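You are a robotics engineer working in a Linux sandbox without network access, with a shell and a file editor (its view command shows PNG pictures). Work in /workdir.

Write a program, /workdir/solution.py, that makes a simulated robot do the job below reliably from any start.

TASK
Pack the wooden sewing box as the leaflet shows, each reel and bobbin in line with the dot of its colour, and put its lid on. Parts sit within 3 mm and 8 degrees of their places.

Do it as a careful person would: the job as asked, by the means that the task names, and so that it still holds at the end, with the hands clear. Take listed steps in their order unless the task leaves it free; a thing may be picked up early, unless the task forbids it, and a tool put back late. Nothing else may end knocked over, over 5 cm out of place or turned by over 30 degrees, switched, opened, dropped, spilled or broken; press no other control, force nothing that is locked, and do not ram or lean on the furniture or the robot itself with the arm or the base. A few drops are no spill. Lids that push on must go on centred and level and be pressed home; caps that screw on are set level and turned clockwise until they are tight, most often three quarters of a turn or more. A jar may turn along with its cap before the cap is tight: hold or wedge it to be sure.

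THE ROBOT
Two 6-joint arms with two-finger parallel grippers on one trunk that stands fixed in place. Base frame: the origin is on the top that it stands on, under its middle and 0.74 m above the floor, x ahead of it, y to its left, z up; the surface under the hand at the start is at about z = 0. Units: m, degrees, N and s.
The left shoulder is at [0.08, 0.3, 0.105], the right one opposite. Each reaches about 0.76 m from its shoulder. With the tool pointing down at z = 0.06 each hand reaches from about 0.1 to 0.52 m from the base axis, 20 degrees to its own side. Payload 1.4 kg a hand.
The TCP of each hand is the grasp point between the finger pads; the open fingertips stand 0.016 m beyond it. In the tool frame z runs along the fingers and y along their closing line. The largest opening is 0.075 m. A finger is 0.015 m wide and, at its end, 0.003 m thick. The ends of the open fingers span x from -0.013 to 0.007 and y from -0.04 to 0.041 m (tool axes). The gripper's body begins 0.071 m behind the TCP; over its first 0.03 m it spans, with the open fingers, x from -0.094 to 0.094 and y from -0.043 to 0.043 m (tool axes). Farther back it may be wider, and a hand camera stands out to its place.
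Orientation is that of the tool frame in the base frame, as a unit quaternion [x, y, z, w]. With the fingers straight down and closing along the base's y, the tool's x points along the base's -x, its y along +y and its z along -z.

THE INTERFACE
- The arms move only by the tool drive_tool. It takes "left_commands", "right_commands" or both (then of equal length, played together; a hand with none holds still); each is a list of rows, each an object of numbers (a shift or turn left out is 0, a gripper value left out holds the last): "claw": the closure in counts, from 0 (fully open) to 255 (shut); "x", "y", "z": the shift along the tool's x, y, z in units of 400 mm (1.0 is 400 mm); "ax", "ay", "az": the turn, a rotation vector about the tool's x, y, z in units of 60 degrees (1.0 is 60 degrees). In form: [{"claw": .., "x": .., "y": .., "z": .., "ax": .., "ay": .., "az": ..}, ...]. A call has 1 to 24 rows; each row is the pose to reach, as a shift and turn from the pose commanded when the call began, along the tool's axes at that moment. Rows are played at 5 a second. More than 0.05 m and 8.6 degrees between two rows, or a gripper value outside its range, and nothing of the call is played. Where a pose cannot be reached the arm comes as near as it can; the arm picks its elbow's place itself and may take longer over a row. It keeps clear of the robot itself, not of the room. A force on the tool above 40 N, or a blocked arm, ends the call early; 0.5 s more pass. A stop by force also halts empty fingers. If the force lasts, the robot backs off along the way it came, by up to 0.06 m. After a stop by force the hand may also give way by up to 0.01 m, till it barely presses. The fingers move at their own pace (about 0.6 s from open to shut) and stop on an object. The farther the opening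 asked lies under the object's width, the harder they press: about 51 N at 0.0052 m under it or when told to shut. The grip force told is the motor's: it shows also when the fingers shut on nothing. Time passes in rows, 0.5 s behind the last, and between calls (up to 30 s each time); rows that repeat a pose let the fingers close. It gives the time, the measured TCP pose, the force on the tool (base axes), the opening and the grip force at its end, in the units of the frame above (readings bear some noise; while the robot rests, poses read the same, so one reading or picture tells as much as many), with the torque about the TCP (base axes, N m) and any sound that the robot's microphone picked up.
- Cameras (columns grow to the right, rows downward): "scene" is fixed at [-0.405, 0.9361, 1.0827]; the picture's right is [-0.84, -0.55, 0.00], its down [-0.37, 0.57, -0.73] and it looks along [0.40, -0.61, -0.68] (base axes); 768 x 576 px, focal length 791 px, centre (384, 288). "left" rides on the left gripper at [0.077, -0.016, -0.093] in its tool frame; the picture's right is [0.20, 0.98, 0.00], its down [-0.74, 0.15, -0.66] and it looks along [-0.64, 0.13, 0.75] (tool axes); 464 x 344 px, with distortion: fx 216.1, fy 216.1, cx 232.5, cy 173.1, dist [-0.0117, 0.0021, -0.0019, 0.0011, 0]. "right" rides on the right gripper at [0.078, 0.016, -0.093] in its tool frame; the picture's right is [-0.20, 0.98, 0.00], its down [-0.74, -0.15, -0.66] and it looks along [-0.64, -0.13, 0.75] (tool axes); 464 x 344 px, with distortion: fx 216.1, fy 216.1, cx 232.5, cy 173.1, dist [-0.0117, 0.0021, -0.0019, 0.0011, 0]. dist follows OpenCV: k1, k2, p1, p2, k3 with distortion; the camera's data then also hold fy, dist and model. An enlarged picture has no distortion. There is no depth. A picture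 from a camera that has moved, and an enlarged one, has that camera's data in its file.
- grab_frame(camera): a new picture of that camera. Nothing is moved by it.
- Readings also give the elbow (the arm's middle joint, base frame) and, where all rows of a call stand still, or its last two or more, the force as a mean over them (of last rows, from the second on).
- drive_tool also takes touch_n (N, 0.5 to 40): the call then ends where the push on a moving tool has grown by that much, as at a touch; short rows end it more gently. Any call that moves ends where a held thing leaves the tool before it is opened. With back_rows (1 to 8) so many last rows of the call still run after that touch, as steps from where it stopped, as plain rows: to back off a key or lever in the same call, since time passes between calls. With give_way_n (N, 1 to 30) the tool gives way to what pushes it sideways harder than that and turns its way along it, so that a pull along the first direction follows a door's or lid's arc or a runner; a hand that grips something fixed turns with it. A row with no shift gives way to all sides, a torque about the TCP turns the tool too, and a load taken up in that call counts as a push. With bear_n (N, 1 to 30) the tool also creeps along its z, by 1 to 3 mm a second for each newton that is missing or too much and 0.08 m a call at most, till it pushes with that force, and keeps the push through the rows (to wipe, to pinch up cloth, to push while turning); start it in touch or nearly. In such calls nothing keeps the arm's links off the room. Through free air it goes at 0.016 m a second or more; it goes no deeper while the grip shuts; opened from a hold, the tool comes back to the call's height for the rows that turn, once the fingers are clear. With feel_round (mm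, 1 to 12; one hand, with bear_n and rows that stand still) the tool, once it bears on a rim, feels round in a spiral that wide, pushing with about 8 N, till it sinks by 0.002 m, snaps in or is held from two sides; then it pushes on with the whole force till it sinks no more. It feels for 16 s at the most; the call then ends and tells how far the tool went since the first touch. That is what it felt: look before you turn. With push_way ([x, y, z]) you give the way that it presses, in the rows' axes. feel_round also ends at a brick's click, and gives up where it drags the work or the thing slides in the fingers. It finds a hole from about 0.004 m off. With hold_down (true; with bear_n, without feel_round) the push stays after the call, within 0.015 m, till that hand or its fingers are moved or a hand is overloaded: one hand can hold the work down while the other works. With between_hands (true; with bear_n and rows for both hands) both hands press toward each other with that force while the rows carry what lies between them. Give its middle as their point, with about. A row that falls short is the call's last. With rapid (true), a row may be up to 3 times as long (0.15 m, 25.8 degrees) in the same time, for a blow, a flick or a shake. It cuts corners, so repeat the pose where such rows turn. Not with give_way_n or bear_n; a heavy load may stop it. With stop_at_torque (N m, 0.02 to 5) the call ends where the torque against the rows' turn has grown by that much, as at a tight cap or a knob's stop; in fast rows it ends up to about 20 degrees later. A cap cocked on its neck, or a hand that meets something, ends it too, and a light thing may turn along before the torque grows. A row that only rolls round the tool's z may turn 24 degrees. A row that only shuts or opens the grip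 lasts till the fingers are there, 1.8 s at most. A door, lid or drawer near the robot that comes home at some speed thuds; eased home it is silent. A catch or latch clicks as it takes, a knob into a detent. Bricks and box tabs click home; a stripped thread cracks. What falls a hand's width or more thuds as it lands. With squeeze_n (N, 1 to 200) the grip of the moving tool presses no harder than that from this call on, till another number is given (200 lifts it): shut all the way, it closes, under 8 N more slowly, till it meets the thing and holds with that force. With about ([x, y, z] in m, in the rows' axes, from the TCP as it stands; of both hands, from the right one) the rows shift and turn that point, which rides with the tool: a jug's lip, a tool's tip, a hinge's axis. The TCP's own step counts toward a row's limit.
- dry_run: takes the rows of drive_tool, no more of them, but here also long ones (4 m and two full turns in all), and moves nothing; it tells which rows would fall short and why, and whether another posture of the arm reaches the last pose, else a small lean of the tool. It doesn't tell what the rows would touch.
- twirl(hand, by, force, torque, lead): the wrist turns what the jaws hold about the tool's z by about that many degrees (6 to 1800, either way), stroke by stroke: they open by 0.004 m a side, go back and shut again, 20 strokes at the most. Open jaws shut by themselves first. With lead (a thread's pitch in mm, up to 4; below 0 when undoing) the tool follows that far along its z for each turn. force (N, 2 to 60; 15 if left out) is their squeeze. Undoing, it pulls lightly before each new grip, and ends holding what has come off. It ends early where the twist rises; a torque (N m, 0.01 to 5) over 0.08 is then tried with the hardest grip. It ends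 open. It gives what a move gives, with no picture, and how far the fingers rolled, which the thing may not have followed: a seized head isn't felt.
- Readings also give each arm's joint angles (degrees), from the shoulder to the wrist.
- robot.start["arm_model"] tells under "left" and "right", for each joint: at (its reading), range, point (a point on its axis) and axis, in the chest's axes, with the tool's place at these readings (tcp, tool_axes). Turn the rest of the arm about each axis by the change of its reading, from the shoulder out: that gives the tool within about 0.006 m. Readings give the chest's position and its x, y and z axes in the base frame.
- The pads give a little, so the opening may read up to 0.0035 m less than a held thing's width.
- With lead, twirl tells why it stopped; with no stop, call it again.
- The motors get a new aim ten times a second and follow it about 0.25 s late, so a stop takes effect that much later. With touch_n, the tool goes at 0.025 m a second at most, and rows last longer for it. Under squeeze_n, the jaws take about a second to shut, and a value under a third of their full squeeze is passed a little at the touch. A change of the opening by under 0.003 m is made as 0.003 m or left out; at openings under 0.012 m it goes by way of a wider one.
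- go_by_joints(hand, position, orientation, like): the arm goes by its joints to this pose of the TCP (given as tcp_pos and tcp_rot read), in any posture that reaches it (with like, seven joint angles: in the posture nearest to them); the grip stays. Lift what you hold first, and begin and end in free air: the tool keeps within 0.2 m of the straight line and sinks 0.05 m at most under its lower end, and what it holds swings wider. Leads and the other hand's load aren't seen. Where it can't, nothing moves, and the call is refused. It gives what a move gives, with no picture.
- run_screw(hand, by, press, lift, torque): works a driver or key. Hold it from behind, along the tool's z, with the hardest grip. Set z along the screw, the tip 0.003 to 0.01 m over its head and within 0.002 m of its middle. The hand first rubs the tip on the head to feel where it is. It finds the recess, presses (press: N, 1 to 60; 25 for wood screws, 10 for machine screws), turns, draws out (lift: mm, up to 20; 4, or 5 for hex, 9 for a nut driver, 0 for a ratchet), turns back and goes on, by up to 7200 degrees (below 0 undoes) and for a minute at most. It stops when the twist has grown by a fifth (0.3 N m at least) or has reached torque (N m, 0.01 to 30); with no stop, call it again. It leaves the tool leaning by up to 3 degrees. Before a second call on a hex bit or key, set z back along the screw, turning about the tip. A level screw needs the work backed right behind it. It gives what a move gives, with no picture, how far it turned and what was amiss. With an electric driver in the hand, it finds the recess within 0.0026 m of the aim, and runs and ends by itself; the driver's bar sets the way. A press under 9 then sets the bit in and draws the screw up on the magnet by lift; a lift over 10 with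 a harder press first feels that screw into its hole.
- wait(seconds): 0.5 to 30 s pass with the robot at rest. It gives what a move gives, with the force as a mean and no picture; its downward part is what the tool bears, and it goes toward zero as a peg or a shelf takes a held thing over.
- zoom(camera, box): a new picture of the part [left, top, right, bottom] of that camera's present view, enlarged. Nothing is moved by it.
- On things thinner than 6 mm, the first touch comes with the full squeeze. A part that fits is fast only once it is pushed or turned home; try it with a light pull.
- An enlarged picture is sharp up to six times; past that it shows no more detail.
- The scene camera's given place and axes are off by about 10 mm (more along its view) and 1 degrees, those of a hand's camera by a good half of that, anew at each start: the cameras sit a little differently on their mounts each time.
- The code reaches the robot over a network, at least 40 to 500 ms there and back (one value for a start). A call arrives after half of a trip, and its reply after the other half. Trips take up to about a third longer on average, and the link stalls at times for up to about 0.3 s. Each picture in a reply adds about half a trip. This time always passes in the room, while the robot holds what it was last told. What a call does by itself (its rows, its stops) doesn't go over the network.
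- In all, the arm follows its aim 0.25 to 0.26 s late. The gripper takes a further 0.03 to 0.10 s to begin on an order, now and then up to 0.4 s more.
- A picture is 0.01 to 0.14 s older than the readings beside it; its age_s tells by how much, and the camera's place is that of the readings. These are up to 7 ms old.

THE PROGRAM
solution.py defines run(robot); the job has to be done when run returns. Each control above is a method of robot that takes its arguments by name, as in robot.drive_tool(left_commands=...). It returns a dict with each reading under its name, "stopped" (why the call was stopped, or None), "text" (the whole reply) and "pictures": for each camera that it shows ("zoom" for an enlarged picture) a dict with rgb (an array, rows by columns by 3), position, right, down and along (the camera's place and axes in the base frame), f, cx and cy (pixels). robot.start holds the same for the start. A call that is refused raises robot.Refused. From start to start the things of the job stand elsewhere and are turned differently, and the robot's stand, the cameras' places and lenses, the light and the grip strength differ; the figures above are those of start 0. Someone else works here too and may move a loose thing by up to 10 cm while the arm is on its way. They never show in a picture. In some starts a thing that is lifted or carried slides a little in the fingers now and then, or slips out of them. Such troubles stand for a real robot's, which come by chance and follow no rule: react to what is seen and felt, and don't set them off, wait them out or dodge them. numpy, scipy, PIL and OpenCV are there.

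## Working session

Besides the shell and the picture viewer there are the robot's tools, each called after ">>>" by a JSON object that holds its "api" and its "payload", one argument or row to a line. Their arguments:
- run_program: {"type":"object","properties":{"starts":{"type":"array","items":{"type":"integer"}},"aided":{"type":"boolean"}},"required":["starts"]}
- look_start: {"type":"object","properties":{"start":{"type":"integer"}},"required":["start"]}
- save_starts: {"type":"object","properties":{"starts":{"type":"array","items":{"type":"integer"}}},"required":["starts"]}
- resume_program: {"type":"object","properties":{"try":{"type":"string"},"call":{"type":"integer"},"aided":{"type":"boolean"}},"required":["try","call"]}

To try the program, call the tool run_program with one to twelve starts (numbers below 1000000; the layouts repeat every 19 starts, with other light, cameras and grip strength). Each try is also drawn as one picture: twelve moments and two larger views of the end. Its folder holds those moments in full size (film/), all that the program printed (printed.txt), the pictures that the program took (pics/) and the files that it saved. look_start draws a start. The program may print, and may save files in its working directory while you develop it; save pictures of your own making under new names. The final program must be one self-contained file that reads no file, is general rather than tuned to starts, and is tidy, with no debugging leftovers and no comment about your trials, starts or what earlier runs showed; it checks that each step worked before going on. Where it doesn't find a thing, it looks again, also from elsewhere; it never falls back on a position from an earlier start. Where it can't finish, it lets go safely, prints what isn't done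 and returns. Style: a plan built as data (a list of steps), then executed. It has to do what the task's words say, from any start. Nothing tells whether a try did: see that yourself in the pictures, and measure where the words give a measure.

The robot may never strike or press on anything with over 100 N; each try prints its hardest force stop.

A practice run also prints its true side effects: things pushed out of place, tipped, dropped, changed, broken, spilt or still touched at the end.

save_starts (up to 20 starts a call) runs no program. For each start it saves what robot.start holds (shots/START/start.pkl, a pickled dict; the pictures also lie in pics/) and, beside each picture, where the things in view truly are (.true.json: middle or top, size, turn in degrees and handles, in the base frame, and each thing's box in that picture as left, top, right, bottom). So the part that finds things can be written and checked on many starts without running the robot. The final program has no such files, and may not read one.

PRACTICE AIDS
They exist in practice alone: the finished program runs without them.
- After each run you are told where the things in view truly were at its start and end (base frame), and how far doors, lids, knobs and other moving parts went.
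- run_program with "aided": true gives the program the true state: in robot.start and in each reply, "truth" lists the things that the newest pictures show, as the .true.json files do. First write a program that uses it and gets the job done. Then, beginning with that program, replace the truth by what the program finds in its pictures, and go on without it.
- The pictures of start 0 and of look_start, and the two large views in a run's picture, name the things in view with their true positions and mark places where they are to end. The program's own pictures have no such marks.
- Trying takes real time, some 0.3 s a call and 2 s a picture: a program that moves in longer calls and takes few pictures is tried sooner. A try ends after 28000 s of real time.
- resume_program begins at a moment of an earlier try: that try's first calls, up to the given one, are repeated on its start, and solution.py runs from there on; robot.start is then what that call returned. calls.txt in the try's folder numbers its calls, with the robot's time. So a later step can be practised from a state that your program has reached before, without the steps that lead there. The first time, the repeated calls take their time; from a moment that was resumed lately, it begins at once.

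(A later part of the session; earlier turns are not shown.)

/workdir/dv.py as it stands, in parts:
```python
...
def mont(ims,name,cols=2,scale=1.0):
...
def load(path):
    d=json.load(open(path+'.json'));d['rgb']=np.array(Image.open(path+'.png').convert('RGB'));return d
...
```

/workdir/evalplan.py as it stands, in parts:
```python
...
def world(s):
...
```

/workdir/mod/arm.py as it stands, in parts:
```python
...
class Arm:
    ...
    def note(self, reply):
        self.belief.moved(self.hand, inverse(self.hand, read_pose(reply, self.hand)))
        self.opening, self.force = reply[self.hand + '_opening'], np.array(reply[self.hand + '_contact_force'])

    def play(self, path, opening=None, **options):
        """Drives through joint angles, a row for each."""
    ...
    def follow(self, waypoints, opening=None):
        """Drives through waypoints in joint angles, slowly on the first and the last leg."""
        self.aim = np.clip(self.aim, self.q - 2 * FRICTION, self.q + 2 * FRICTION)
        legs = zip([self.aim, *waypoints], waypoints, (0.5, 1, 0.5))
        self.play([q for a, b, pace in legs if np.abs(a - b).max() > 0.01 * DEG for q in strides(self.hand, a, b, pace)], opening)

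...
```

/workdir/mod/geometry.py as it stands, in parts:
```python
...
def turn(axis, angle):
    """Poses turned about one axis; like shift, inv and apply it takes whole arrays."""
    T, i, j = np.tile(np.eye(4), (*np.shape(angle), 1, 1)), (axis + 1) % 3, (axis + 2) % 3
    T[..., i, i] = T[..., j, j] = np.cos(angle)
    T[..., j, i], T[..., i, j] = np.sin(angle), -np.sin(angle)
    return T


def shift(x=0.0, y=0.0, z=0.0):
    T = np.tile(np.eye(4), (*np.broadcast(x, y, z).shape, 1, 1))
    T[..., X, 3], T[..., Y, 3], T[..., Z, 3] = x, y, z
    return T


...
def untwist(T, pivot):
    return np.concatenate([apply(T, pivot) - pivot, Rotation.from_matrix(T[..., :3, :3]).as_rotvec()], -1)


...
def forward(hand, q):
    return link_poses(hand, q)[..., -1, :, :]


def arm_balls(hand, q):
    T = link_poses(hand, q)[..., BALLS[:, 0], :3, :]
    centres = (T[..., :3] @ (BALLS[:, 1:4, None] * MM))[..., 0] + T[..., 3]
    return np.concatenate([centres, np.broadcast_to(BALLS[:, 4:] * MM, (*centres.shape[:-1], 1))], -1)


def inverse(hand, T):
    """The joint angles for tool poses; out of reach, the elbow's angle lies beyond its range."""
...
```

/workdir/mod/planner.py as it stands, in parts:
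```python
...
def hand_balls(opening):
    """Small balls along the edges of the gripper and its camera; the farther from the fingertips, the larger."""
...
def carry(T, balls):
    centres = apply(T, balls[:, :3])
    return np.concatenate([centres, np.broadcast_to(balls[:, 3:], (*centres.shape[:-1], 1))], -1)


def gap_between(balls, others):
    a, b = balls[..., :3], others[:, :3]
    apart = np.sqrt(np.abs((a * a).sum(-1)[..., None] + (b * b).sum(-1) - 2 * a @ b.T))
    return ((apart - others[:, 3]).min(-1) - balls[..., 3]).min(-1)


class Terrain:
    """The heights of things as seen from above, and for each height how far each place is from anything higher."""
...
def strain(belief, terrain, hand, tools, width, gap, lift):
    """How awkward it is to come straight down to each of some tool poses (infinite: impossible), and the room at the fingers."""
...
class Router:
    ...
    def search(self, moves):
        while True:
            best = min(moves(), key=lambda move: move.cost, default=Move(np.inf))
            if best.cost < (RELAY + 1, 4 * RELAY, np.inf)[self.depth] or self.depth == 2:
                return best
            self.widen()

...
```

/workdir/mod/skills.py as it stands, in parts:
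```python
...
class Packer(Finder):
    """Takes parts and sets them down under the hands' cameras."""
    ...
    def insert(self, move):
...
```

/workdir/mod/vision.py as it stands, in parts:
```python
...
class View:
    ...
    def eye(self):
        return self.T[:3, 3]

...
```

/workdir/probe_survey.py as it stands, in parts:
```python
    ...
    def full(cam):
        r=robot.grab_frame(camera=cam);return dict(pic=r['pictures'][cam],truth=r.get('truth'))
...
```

```bash
cd /workdir; python - <<'E'
import pickle,collections,re
o=pickle.load(open('runs/015_start3/dry.pkl','rb'));print(o[0][3].keys())
c=collections.Counter(re.sub(r'[-\d.]+','#',x[3]['text']) for x in o)
for k,v in c.most_common(8): print(v,k[:600])
E
```

```text
dict_keys(['stopped', 'text', 'left hand would fall short', 'pictures'])
142 every row is in reach
32 right hand would fall short: row # (row #: the arm would meet the robot's body; short by # m and # degrees; no clear posture reaches the last pose from here; it does with the tool turned by [#, #, #] degrees about the base axes)
27 left hand would fall short: row # (row #: the arm would meet the robot's body; short by # m and # degrees; no clear posture reaches the last pose from here; it does with the tool turned by [#, #, #] degrees about the base axes)
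27 right hand would fall short: row #, # (row #: the arm would meet the robot's body; short by # m and # degrees; no clear posture reaches the last pose from here)
19 right hand would fall short: row #, # (row #: the arm would meet the robot's body; short by # m and # degrees; no clear posture reaches the last pose from here; it does with the tool turned by [#, #, #] degrees about the base axes)
14 left hand would fall short: row #, # (row #: the arm would meet the robot's body; short by # m and # degrees; no clear posture reaches the last pose from here)
7 left hand would fall short: row #, # (row #: the arm would meet the other arm; short by # m and # degrees; no clear posture reaches the last pose from here; it does with the tool turned by [#, #, #] degrees about the base axes)
7 left hand would fall short: row #, # (row #: the arm would meet the robot's body; short by # m and # degrees; no clear posture reaches the last pose from here; it does with the tool turned by [#, #, #] degrees about the base axes)
```

```bash
cd /workdir; python - <<'E'
from dv import *
from planner import *
import re
o=pickle.load(open('runs/015_start3/dry.pkl','rb'))
print([x[3]['text'] for x in o if 'other arm' in x[3]['text']][0])
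rows=[]
for h,q,qo,r in o:
    t=r['text'];bad='fall short' in t and bool(re.search(r'row (\d, )*3 ',t));T=forward(h,q);B=arm_balls(h,q)
    hb=carry(T,hand_balls(0.075));hb=hb[hb[:,2]<.3]
    ot='left' if h=='right' else 'right'
    tip=hb[hb[:,2]<.06]
    rows.append((h=='left',bad,'other' in t,gap_between(B,POLE),gap_between(B,arm_balls(ot,qo)),(np.hypot(hb[:,0],hb[:,1])-hb[:,3]).min(),(np.hypot(B[:,0],B[:,1])-B[:,3]).min(),*T[:2,3],(np.hypot(hb[:,0]-.06,hb[:,1]+.3)-hb[:,3]).min()))
R=np.array(rows,float);pickle.dump(R,open('/tmp/R.pkl','wb'))
import itertools
im=np.full((500,1500,3),255,np.uint8)
for r in R:
    c=(0,160,0) if not r[1] else ((0,0,255) if r[2] else (255,0,0))
    cv2.circle(im,(int(r[5]*3000),int(490-(r[6]+.02)*3000)),4,c,-1 if r[0] else 1)
    cv2.circle(im,(int(600-r[8]*1400+100),int(480-r[7]*2500)),4,c,-1 if r[0] else 1)
    cv2.circle(im,(int(1050+r[4]*2000),int(490-r[9]*2000)),4,c,-1 if r[0] else 1)
for k in range(0,160,20): cv2.line(im,(k*3,0),(k*3,500),(200,200,200));cv2.line(im,(0,490-(k+20)*3),(480,490-(k+20)*3),(200,200,200))
mont([im],'a',1)
E
```

```text
left hand would fall short: row 2, 3 (row 2: the arm would meet the other arm; short by 0.019 m and 1.0 degrees; no clear posture reaches the last pose from here; it does with the tool turned by [-13.0, -7.0, 0.0] degrees about the base axes)
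```

View /workdir/v/a.png

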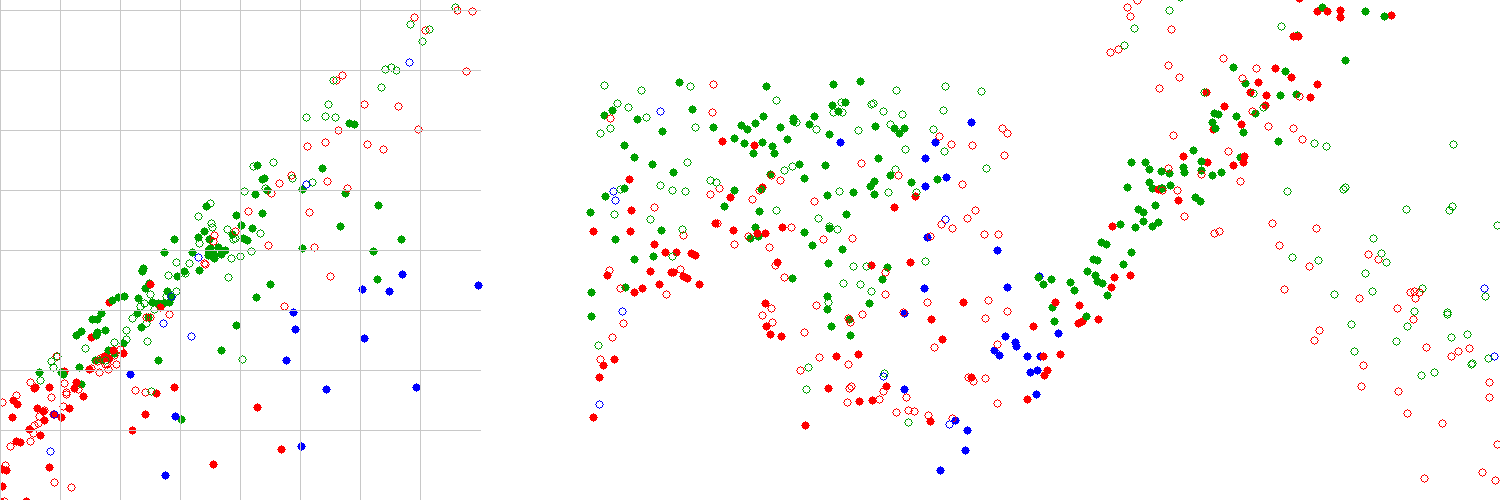

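```bash
cd /workdir; python - <<'E'
from evalplan import *
import re
o=pickle.load(open('runs/015_start3/dry.pkl','rb'));w=world(3);t=Terrain([STAND,POSTS])
n=[0,0,0,0]
for h,q,qo,r in o:
    x=r['text'];bad='fall short' in x;T=forward(h,q)@shift(z=-.007)
    c,room=strain(w.belief,t,h,T[None],.03,GAP,.06);ok=np.isfinite(c[0]);n[2*ok+bad]+=1
    B=arm_balls(h,q);ot='left' if h=='right' else 'right'
    if ok and bad: print(h[0],(T[:2,3]*1000).round(),np.degrees(q).round(),'room %.0f pole %.0f other %.0f own %.0f'%(room[0]*1e3,gap_between(B,POLE)*1e3,gap_between(B,arm_balls(ot,qo))*1e3,gap_between(B[BALLS[:,0]>=4],B[BALLS[:,0]<=1])*1e3),re.findall(r'row [\d, ]+\(|meet the \S+|by [\d.]+ m',x))
print('mine no/robot ok, no/no, ok/ok, ok/no',n)
E
```

```text
l [82. 67.] [-85.   4. 127.  46.  -0.   0.] room 5 pole 44 other 164 own 45 ['row 3 (', "meet the robot's", 'by 0.035 m']
l [100. -46.] [-85.  21. 105.  48.  -8.  54.] room 17 pole 41 other 79 own 197 ['row 3 (', "meet the robot's", 'by 0.004 m']
l [120.  49.] [-82.  18. 113.  57.   3.  23.] room 18 pole 59 other 125 own 94 ['row 3 (', "meet the robot's", 'by 0.006 m']
l [94. 33.] [-83.   8. 122.  43.  -0.   2.] room 14 pole 50 other 139 own 74 ['row 3 (', "meet the robot's", 'by 0.019 m']
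l [99. 79.] [-77. -23. 151.  22.  -8.  14.] room 37 pole 48 other 252 own 19 ['row 3 (', "meet the robot's", 'by 0.009 m']
l [100.  50.] [-82.   9. 122.  47.  -0.   8.] room 17 pole 53 other 145 own 67 ['row 3 (', "meet the robot's", 'by 0.011 m']
l [  50. -114.] [-97.  46.  68.  70.   4.  45.] room 37 pole 19 other 3 own 150 ['row 3 (', "meet the robot's", 'by 0.017 m']
l [  31. -123.] [-91.  38.  79.  61.   7. -75.] room 38 pole 60 other 31 own 182 ['row 3 (', "meet the robot's", 'by 0.01 m']
l [  26. -163.] [-92.  38.  79.  47. -17.  47.] room 21 pole 53 other 5 own 198 ['row 2, 3 (', "meet the robot's", 'by 0.005 m']
l [ 112. -151.] [-85.  30.  94.  30.   7. -14.] room 4 pole 83 other 14 own 215 ['row 3 (', "meet the robot's", 'by 0.015 m']
l [84. 35.] [-80.  18. 112.  56.  -2. -22.] room 5 pole 53 other 124 own 99 ['row 3 (', "meet the robot's", 'by 0.054 m']
l [77. 45.] [-83. -16. 148.  16.  -8.  12.] room 7 pole 20 other 226 own 47 ['row 3 (', "meet the robot's", 'by 0.05 m']
l [ 88. -55.] [-88.  26.  98.  51.  -3.  35.] room 19 pole 53 other 64 own 171 ['row 3 (', "meet the robot's", 'by 0.004 m']
r [100. -69.] [ 79. -23. 153.  17.   2.  -3.] room 40 pole 47 other 174 own 23 ['row 3 (', "meet the robot's", 'by 0.017 m']
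r [  76. -133.] [ 82. -19. 145.  53.  18. -88.] room 48 pole 60 other 185 own 25 ['row 3 (', "meet the robot's", 'by 0.009 m']
r [  36. -149.] [ 84. -31. 154.  48.  28. -69.] room 33 pole 63 other 210 own 5 ['row 3 (', "meet the robot's", 'by 0.028 m']
r [98. 12.] [ 88.  23. 104.  55.  -1. -34.] room 7 pole 42 other 34 own 144 ['row 3 (', "meet the robot's", 'by 0.044 m']
r [146.  30.] [ 87.  33.  93.  64. -13. -52.] room 26 pole 67 other 17 own 168 ['row 2, 3 (', 'meet the other', 'by 0.01 m']
r [  31. -105.] [ 89.  -6. 136.  49.  -1.  52.] room 20 pole 21 other 133 own 62 ['row 3 (', "meet the robot's", 'by 0.017 m']
r [  29. -139.] [ 73.  -1. 140.  54.  16.  50.] room 44 pole 79 other 182 own 32 ['row 3 (', "meet the robot's", 'by 0.016 m']
r [  93. -165.] [ 99. -22. 150.  61. -34. 105.] room 15 pole 45 other 204 own -3 ['row 3 (', "meet the robot's", 'by 0.06 m']
r [ 93. -51.] [ 82.  -3. 134.  34.   1.  -3.] room 15 pole 41 other 115 own 45 ['row 3 (', "meet the robot's", 'by 0.02 m']
r [  26. -163.] [ 87. -20. 147.  53.   2.  58.] room 18 pole 54 other 188 own 3 ['row 2, 3 (', "meet the robot's", 'by 0.007 m']
r [116. -43.] [ 80.   7. 122.  45.   3. -27.] room 16 pole 49 other 95 own 88 ['row 3 (', "meet the robot's", 'by 0.016 m']
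r [ 135. -180.] [ 64. -26. 149.  52.   9. -61.] room 25 pole 136 other 235 own 0 ['row 3 (', "meet the robot's", 'by 0.038 m']
r [ 84. -56.] [ 87. -12. 142.  27. -10.  21.] room 18 pole 40 other 130 own 46 ['row 3 (', "meet the robot's", 'by 0.022 m']
r [  27. -181.] [ 99. -37. 154.  54.  19. -67.] room 2 pole 69 other 220 own -20 ['row 2, 3 (', "meet the robot's", 'by 0.007 m']
r [ 139. -219.] [ 66. -26. 151.  56.  -1. -51.] room 19 pole 133 other 239 own -23 ['row 2, 3 (', "meet the robot's", 'by 0.011 m']
r [ 72. -51.] [ 80.   2. 129.  52.  26. -96.] room 2 pole 26 other 122 own 106 ['row 3 (', "meet the robot's", 'by 0.031 m']
r [112. -79.] [ 80.  25. 108.  68.  -3.  -8.] room 22 pole 72 other 76 own 64 ['row 3 (', "meet the robot's", 'by 0.022 m']
r [ 126. -119.] [ 66. -30. 154.  29.   9. -17.] room 9 pole 88 other 220 own -7 ['row 2, 3 (', "meet the robot's", 'by 0.008 m']
r [  29. -152.] [ 78.  -8. 143.  54.  10.  51.] room 29 pole 78 other 182 own 18 ['row 2, 3 (', "meet the robot's", 'by 0.006 m']
r [  39. -106.] [ 80.  15. 122.  62.  12.  30.] room 9 pole 57 other 111 own 68 ['row 3 (', "meet the robot's", 'by 0.034 m']
r [  22. -178.] [122. -19. 147.  54.  -1. -41.] room 3 pole 48 other 222 own 0 ['row 3 (', "meet the robot's", 'by 0.061 m']
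r [  99. -201.] [ 73.   2. 138.  61.  -2.  -4.] room 0 pole 95 other 179 own -27 ['row 2, 3 (', "meet the robot's", 'by 0.009 m']
r [ 105. -173.] [  62.  -26.  150.   61.   22. -102.] room 10 pole 108 other 245 own -9 ['row 2, 3 (', "meet the robot's", 'by 0.005 m']
r [ 116. -187.] [ 68. -31. 152.  59. -18.  88.] room 15 pole 115 other 242 own -16 ['row 2, 3 (', "meet the robot's", 'by 0.005 m']
r [ 136. -216.] [ 83. -38. 158.  62. -38.  93.] room 4 pole 107 other 252 own -32 ['row 2, 3 (', "meet the robot's", 'by 0.021 m']
r [ 100. -180.] [ 55. -29. 152.  57.  -3.  75.] room 2 pole 107 other 265 own -16 ['row 2, 3 (', "meet the robot's", 'by 0.006 m']
r [  48. -109.] [ 83. -33. 157.  29.  22. -35.] room 22 pole 68 other 201 own 17 ['row 3 (', "meet the robot's", 'by 0.018 m']
r [ 135. -197.] [ 39. -34. 154.  57.  27. -82.] room 23 pole 165 other 311 own -19 ['row 2, 3 (', "meet the robot's", 'by 0.009 m']
r [ 87. -52.] [ 81.  28. 103.  68.   2.   7.] room 13 pole 57 other 62 own 75 ['row 3 (', "meet the robot's", 'by 0.041 m']
r [  67. -107.] [ 86. -14. 142.  48.  17. -75.] room 19 pole 40 other 159 own 48 ['row 3 (', "meet the robot's", 'by 0.005 m']
r [78. 55.] [ 86.  17. 111.  36.  11. -34.] room 10 pole 43 other 40 own 172 ['row 3 (', "meet the robot's", 'by 0.054 m']
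r [118. -62.] [ 78. -24. 156.  10.  -5.   6.] room 51 pole 63 other 180 own 36 ['row 3 (', "meet the robot's", 'by 0.026 m']
r [  39. -131.] [126.  -4. 142.  52. -17. -57.] room 48 pole 41 other 217 own 32 ['row 2, 3 (', "meet the robot's", 'by 0.066 m']
mine no/robot ok, no/no, ok/ok, ok/no [26, 112, 116, 46]/workdir/mod/planner.py:87: RuntimeWarning: overflow encountered in multiply
  self.maps[k] = np.minimum(free * 3, 255).astype(np.uint8).ravel()
```

```bash
cd /workdir; sed -i 's/self.maps\[k\] = np.minimum(free \* 3, 255)/self.maps[k] = (np.minimum(free, 85) * 3)/' mod/planner.py; python - <<'E'
from evalplan import *
o=pickle.load(open('runs/015_start3/dry.pkl','rb'))
F=[];y=[]
for h,q,qo,r in o:
    bad='fall short' in r['text'];B=arm_balls(h,q);ot='left' if h=='right' else 'right';T=forward(h,q)
    hb=carry(T,hand_balls(.075));g=lambda a,b:gap_between(a,b)
    post=lambda z0,z1,r:np.array([(0,0,z,r) for z in np.arange(z0,z1,.01)])
    F.append([g(hb,post(0,.045,.05)),g(B,post(0,.045,.05)),g(B,post(0,.18,.05)),g(B,POLE),g(B[BALLS[:,0]>=4],B[BALLS[:,0]<=1]),g(B[BALLS[:,0]>=4],B[BALLS[:,0]==0]),g(B,arm_balls(ot,qo)),
      (np.abs(hb[hb[:,2]<.06,:2]).max(1)).min()-.05]);y.append(bad)
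F=np.array(F)*1000;y=np.array(y);names='hbfoot Bfoot Bpost pole own ownbase other square'.split()
left=np.ones(len(y),bool)
for it in range(5):
    best=max(((np.sum(y&left&(F[:,k]<t))-2*np.sum(~y&left&(F[:,k]<t)),k,t) for k in range(F.shape[1]) for t in range(-40,80,2)))
    _,k,t=best;m=left&(F[:,k]<t);print(names[k],t,'bad',(y&m).sum(),'ok',(~y&m).sum());left&=~m
print('left bad',(y&left).sum(),'ok',(~y&left).sum())
E
```

```text
Bfoot -6 bad 86 ok 5
ownbase -8 bad 27 ok 1
other 10 bad 25 ok 2
Bpost -38 bad 1 ok 0
square -4 bad 0 ok 0
left bad 19 ok 134
```

```bash
cd /workdir; cat > solution.py <<'E'
import sys,pickle,time; sys.path.insert(0,'/workdir/mod')
from skills import *
def run(robot):
    w=Packer(robot);log=[];h='right';a=w.arms[h];rng=np.random.default_rng(1)
    a.follow([a.q-np.array([0,20,0,0,0,0])*DEG],0.0)
    for x,y,t,yaw in ((.27,-.36,0,0),(.3,-.36,35,0),(.27,-.36,20,50)):
        T=shift(x,y,.016)@turn(Z,yaw*DEG)@turn(Y,np.pi-t*DEG)
        a.follow([inverse(h,shift(z=.04)@T)])
        a.play([inverse(h,shift(z=z)@T) for z in (.03,.02,.01,0,-.01,-.02)])
        q0=a.aim
        for k in range(12):
            q=q0+rng.normal(size=6)*DEG*np.array([.5,.4,.4,1.5,2,1.5])
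            steps=untwist(inv(forward(h,a.aim))@forward(h,np.array([(a.aim+q)/2,q,q,q])),np.zeros(3))/np.repeat([0.4,60*DEG],3)
            r=robot.drive_tool(right_commands=[dict(zip(('x','y','z','ax','ay','az'),s.tolist())) for s in steps]);a.note(r);a.aim=q
            log.append((a.aim,a.q,r['right_contact_force'],r['right_torque'],r['stopped']))
        a.play([q0,inverse(h,T),inverse(h,shift(z=.03)@T)])
    pickle.dump(log,open('log.pkl','wb'))
E
```

```text
(no output)
```

>>> {"api": "run_program", "payload": {
  "starts": [3,9]
}}

```text
start 3: the program ran to its end; ended at 68 s after 46 calls; force stops 1, the hardest at 45 N; side effects: none; picture: runs/016_start3/film.png
truly, at the start (base frame, m): wooden sewing box middle [0.392, 0.233, 0.034], turned -89.0 degrees; cotton reel middle [0.522, -0.092, 0.022], turned 2.0 degrees; plastic bobbin middle [0.3, -0.195, 0.006], turned 71.0 degrees; cotton reel middle [0.349, -0.156, 0.028], turned -169.0 degrees; plastic bobbin middle [0.323, 0.024, 0.012], turned 91.0 degrees; cotton reel middle [0.435, 0.028, 0.028], turned -90.0 degrees; plastic bobbin middle [0.081, -0.132, 0.006], turned -105.0 degrees; cotton reel middle [0.435, -0.034, 0.028], turned -90.0 degrees; plastic bobbin middle [0.187, 0.032, 0.006], turned -115.0 degrees; cotton reel middle [0.39, -0.094, 0.028], turned 174.0 degrees; plastic bobbin middle [0.338, -0.044, 0.012], turned -122.0 degrees; pink tape measure middle [0.124, -0.021, 0.009], turned -153.0 degrees; green pincushion middle [0.315, -0.096, 0.026], turned -90.0 degrees; brass thimble middle [0.418, 0.066, 0.011], turned -17.0 degrees; purple needle tube middle [0.451, -0.096, 0.032], turned 14.0 degrees; blue marking chalk middle [0.375, 0.028, 0.026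], turned -90.0 degrees
truly, at the end (base frame, m): wooden sewing box middle [0.392, 0.233, 0.034], turned -89.0 degrees; cotton reel middle [0.522, -0.092, 0.022], turned 2.0 degrees; plastic bobbin middle [0.3, -0.195, 0.006], turned 71.0 degrees; cotton reel middle [0.349, -0.156, 0.028], turned -169.0 degrees; plastic bobbin middle [0.323, 0.024, 0.012], turned 91.0 degrees; cotton reel middle [0.435, 0.028, 0.028], turned -90.0 degrees; plastic bobbin middle [0.081, -0.132, 0.006], turned -105.0 degrees; cotton reel middle [0.435, -0.034, 0.028], turned -90.0 degrees; plastic bobbin middle [0.187, 0.032, 0.006], turned -115.0 degrees; cotton reel middle [0.39, -0.094, 0.028], turned 174.0 degrees; plastic bobbin middle [0.338, -0.044, 0.012], turned -122.0 degrees; pink tape measure middle [0.124, -0.021, 0.009], turned -153.0 degrees; green pincushion middle [0.315, -0.096, 0.026], turned -90.0 degrees; brass thimble middle [0.418, 0.066, 0.011], turned -17.0 degrees; purple needle tube middle [0.451, -0.096, 0.032], turned 14.0 degrees; blue marking chalk middle [0.375, 0.028, 0.026], turned -90.0 degrees

start 9: the program ran to its end; ended at 70 s after 46 calls; force stops 1, the hardest at 42 N; side effects: none; picture: runs/016_start9/film.png
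truly, at the start (base frame, m): wooden sewing box middle [0.341, 0.245, 0.034], turned -10.0 degrees; cotton reel middle [0.494, -0.202, 0.022], turned 165.0 degrees; plastic bobbin middle [0.246, -0.07, 0.012], turned -171.0 degrees; cotton reel middle [0.37, -0.182, 0.028], turned 153.0 degrees; plastic bobbin middle [0.52, -0.069, 0.006], turned -68.0 degrees; cotton reel middle [0.411, 0.028, 0.028], turned -3.0 degrees; plastic bobbin middle [0.131, -0.112, 0.006], turned 128.0 degrees; cotton reel middle [0.422, -0.07, 0.028], turned -85.0 degrees; plastic bobbin middle [0.249, -0.199, 0.006], turned 145.0 degrees; cotton reel middle [0.435, -0.158, 0.028], turned -90.0 degrees; plastic bobbin middle [0.315, -0.158, 0.012], turned -90.0 degrees; pink tape measure middle [0.263, 0.058, 0.015], turned 103.0 degrees; green pincushion middle [0.315, -0.096, 0.026], turned -90.0 degrees; brass thimble middle [0.517, -0.018, 0.011], turned -42.0 degrees; purple needle tube middle [0.375, -0.034, 0.032], turned -90.0 degrees; blue marking chalk middle [0.375, 0.028, 0.026], turned -90.0 degrees
truly, at the end (base frame, m): wooden sewing box middle [0.341, 0.245, 0.034], turned -10.0 degrees; cotton reel middle [0.494, -0.202, 0.022], turned 165.0 degrees; plastic bobbin middle [0.246, -0.07, 0.012], turned -171.0 degrees; cotton reel middle [0.37, -0.182, 0.028], turned 153.0 degrees; plastic bobbin middle [0.52, -0.069, 0.006], turned -68.0 degrees; cotton reel middle [0.411, 0.028, 0.028], turned -3.0 degrees; plastic bobbin middle [0.131, -0.112, 0.006], turned 128.0 degrees; cotton reel middle [0.422, -0.07, 0.028], turned -85.0 degrees; plastic bobbin middle [0.249, -0.199, 0.006], turned 145.0 degrees; cotton reel middle [0.435, -0.158, 0.028], turned -90.0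 degrees; plastic bobbin middle [0.315, -0.158, 0.012], turned -90.0 degrees; pink tape measure middle [0.263, 0.058, 0.015], turned 103.0 degrees; green pincushion middle [0.315, -0.096, 0.026], turned -90.0 degrees; brass thimble middle [0.517, -0.018, 0.011], turned -42.0 degrees; purple needle tube middle [0.375, -0.034, 0.032], turned -90.0 degrees; blue marking chalk middle [0.375, 0.028, 0.026], turned -90.0 degrees
```

```bash
cd /workdir; python - <<'E'
from dv import *
for s in (3,9):
  L=pickle.load(open(f'runs/016_start{s}/log.pkl','rb'));A=[];b=[]
  for p,q,f,m,st in L:
    T=forward('right',q);J=untwist(forward('right',q+1e-6*np.eye(6))@inv(T),T[:3,3]).T/1e-6
    A.append(p-q);b.append(-J.T@np.r_[f,m])
  A=np.array(A);b=np.array(b);print(np.array([l[2] for l in L[::4]]).round(0).tolist(),{l[4] for l in L})
  for j in range(6):
    k,c=np.polyfit(A[:,j],b[:,j],1);print(j,'K %.1f c %.2f K0 %.1f corr %.2f'%(k,c,A[:,j]@b[:,j]/(A[:,j]@A[:,j]),np.corrcoef(A[:,j],b[:,j])[0,1]),np.degrees(A[:,j]).std().round(2),np.degrees(A[:,j]).mean().round(2))
E
```

```text
[[-4.0, -0.0, 20.0], [-0.0, 2.0, 16.0], [-1.0, 1.0, 20.0], [-14.0, 2.0, 29.0], [-13.0, 2.0, 23.0], [-0.0, -1.0, -1.0], [0.0, 3.0, 15.0], [-4.0, 1.0, 15.0], [-5.0, -1.0, 14.0]] {None, 'stopped in row 3 (right hand): the force on the tool passed its limit at 45 N (the readings are from after the stop); the commanded pose is now the measured one'}
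0 K 27.5 c -0.04 K0 25.5 corr 0.55 0.49 0.31
1 K -36.5 c 4.60 K0 44.6 corr -0.29 0.69 3.09
2 K -45.3 c 4.40 K0 47.1 corr -0.32 0.54 2.62
3 K 8.1 c 0.12 K0 6.7 corr 0.46 1.5 -4.77
4 K 7.7 c 0.08 K0 6.7 corr 0.76 1.37 -0.45
5 K 0.8 c -0.07 K0 2.8 corr 0.13 1.09 -1.16
[[-2.0, -0.0, 20.0], [0.0, 2.0, 15.0], [-2.0, -1.0, 20.0], [-15.0, 2.0, 29.0], [-13.0, 5.0, 23.0], [-12.0, -3.0, 20.0], [-5.0, -0.0, 14.0], [-4.0, 0.0, 16.0], [-6.0, -2.0, 16.0]] {None, 'stopped in row 3 (right hand): the force on the tool passed its limit at 42 N (the readings are from after the stop); the commanded pose is now the measured one'}
0 K 30.4 c -0.01 K0 29.5 corr 0.50 0.46 0.41
1 K 12.5 c 2.54 K0 60.5 corr 0.11 0.56 2.93
2 K 26.0 c 1.60 K0 62.4 corr 0.19 0.39 2.45
3 K 8.3 c -0.02 K0 8.5 corr 0.66 1.56 -4.82
4 K 10.1 c 0.10 K0 9.2 corr 0.89 1.62 -0.48
5 K 6.8 c -0.02 K0 7.6 corr 0.74 0.86 -0.73
```

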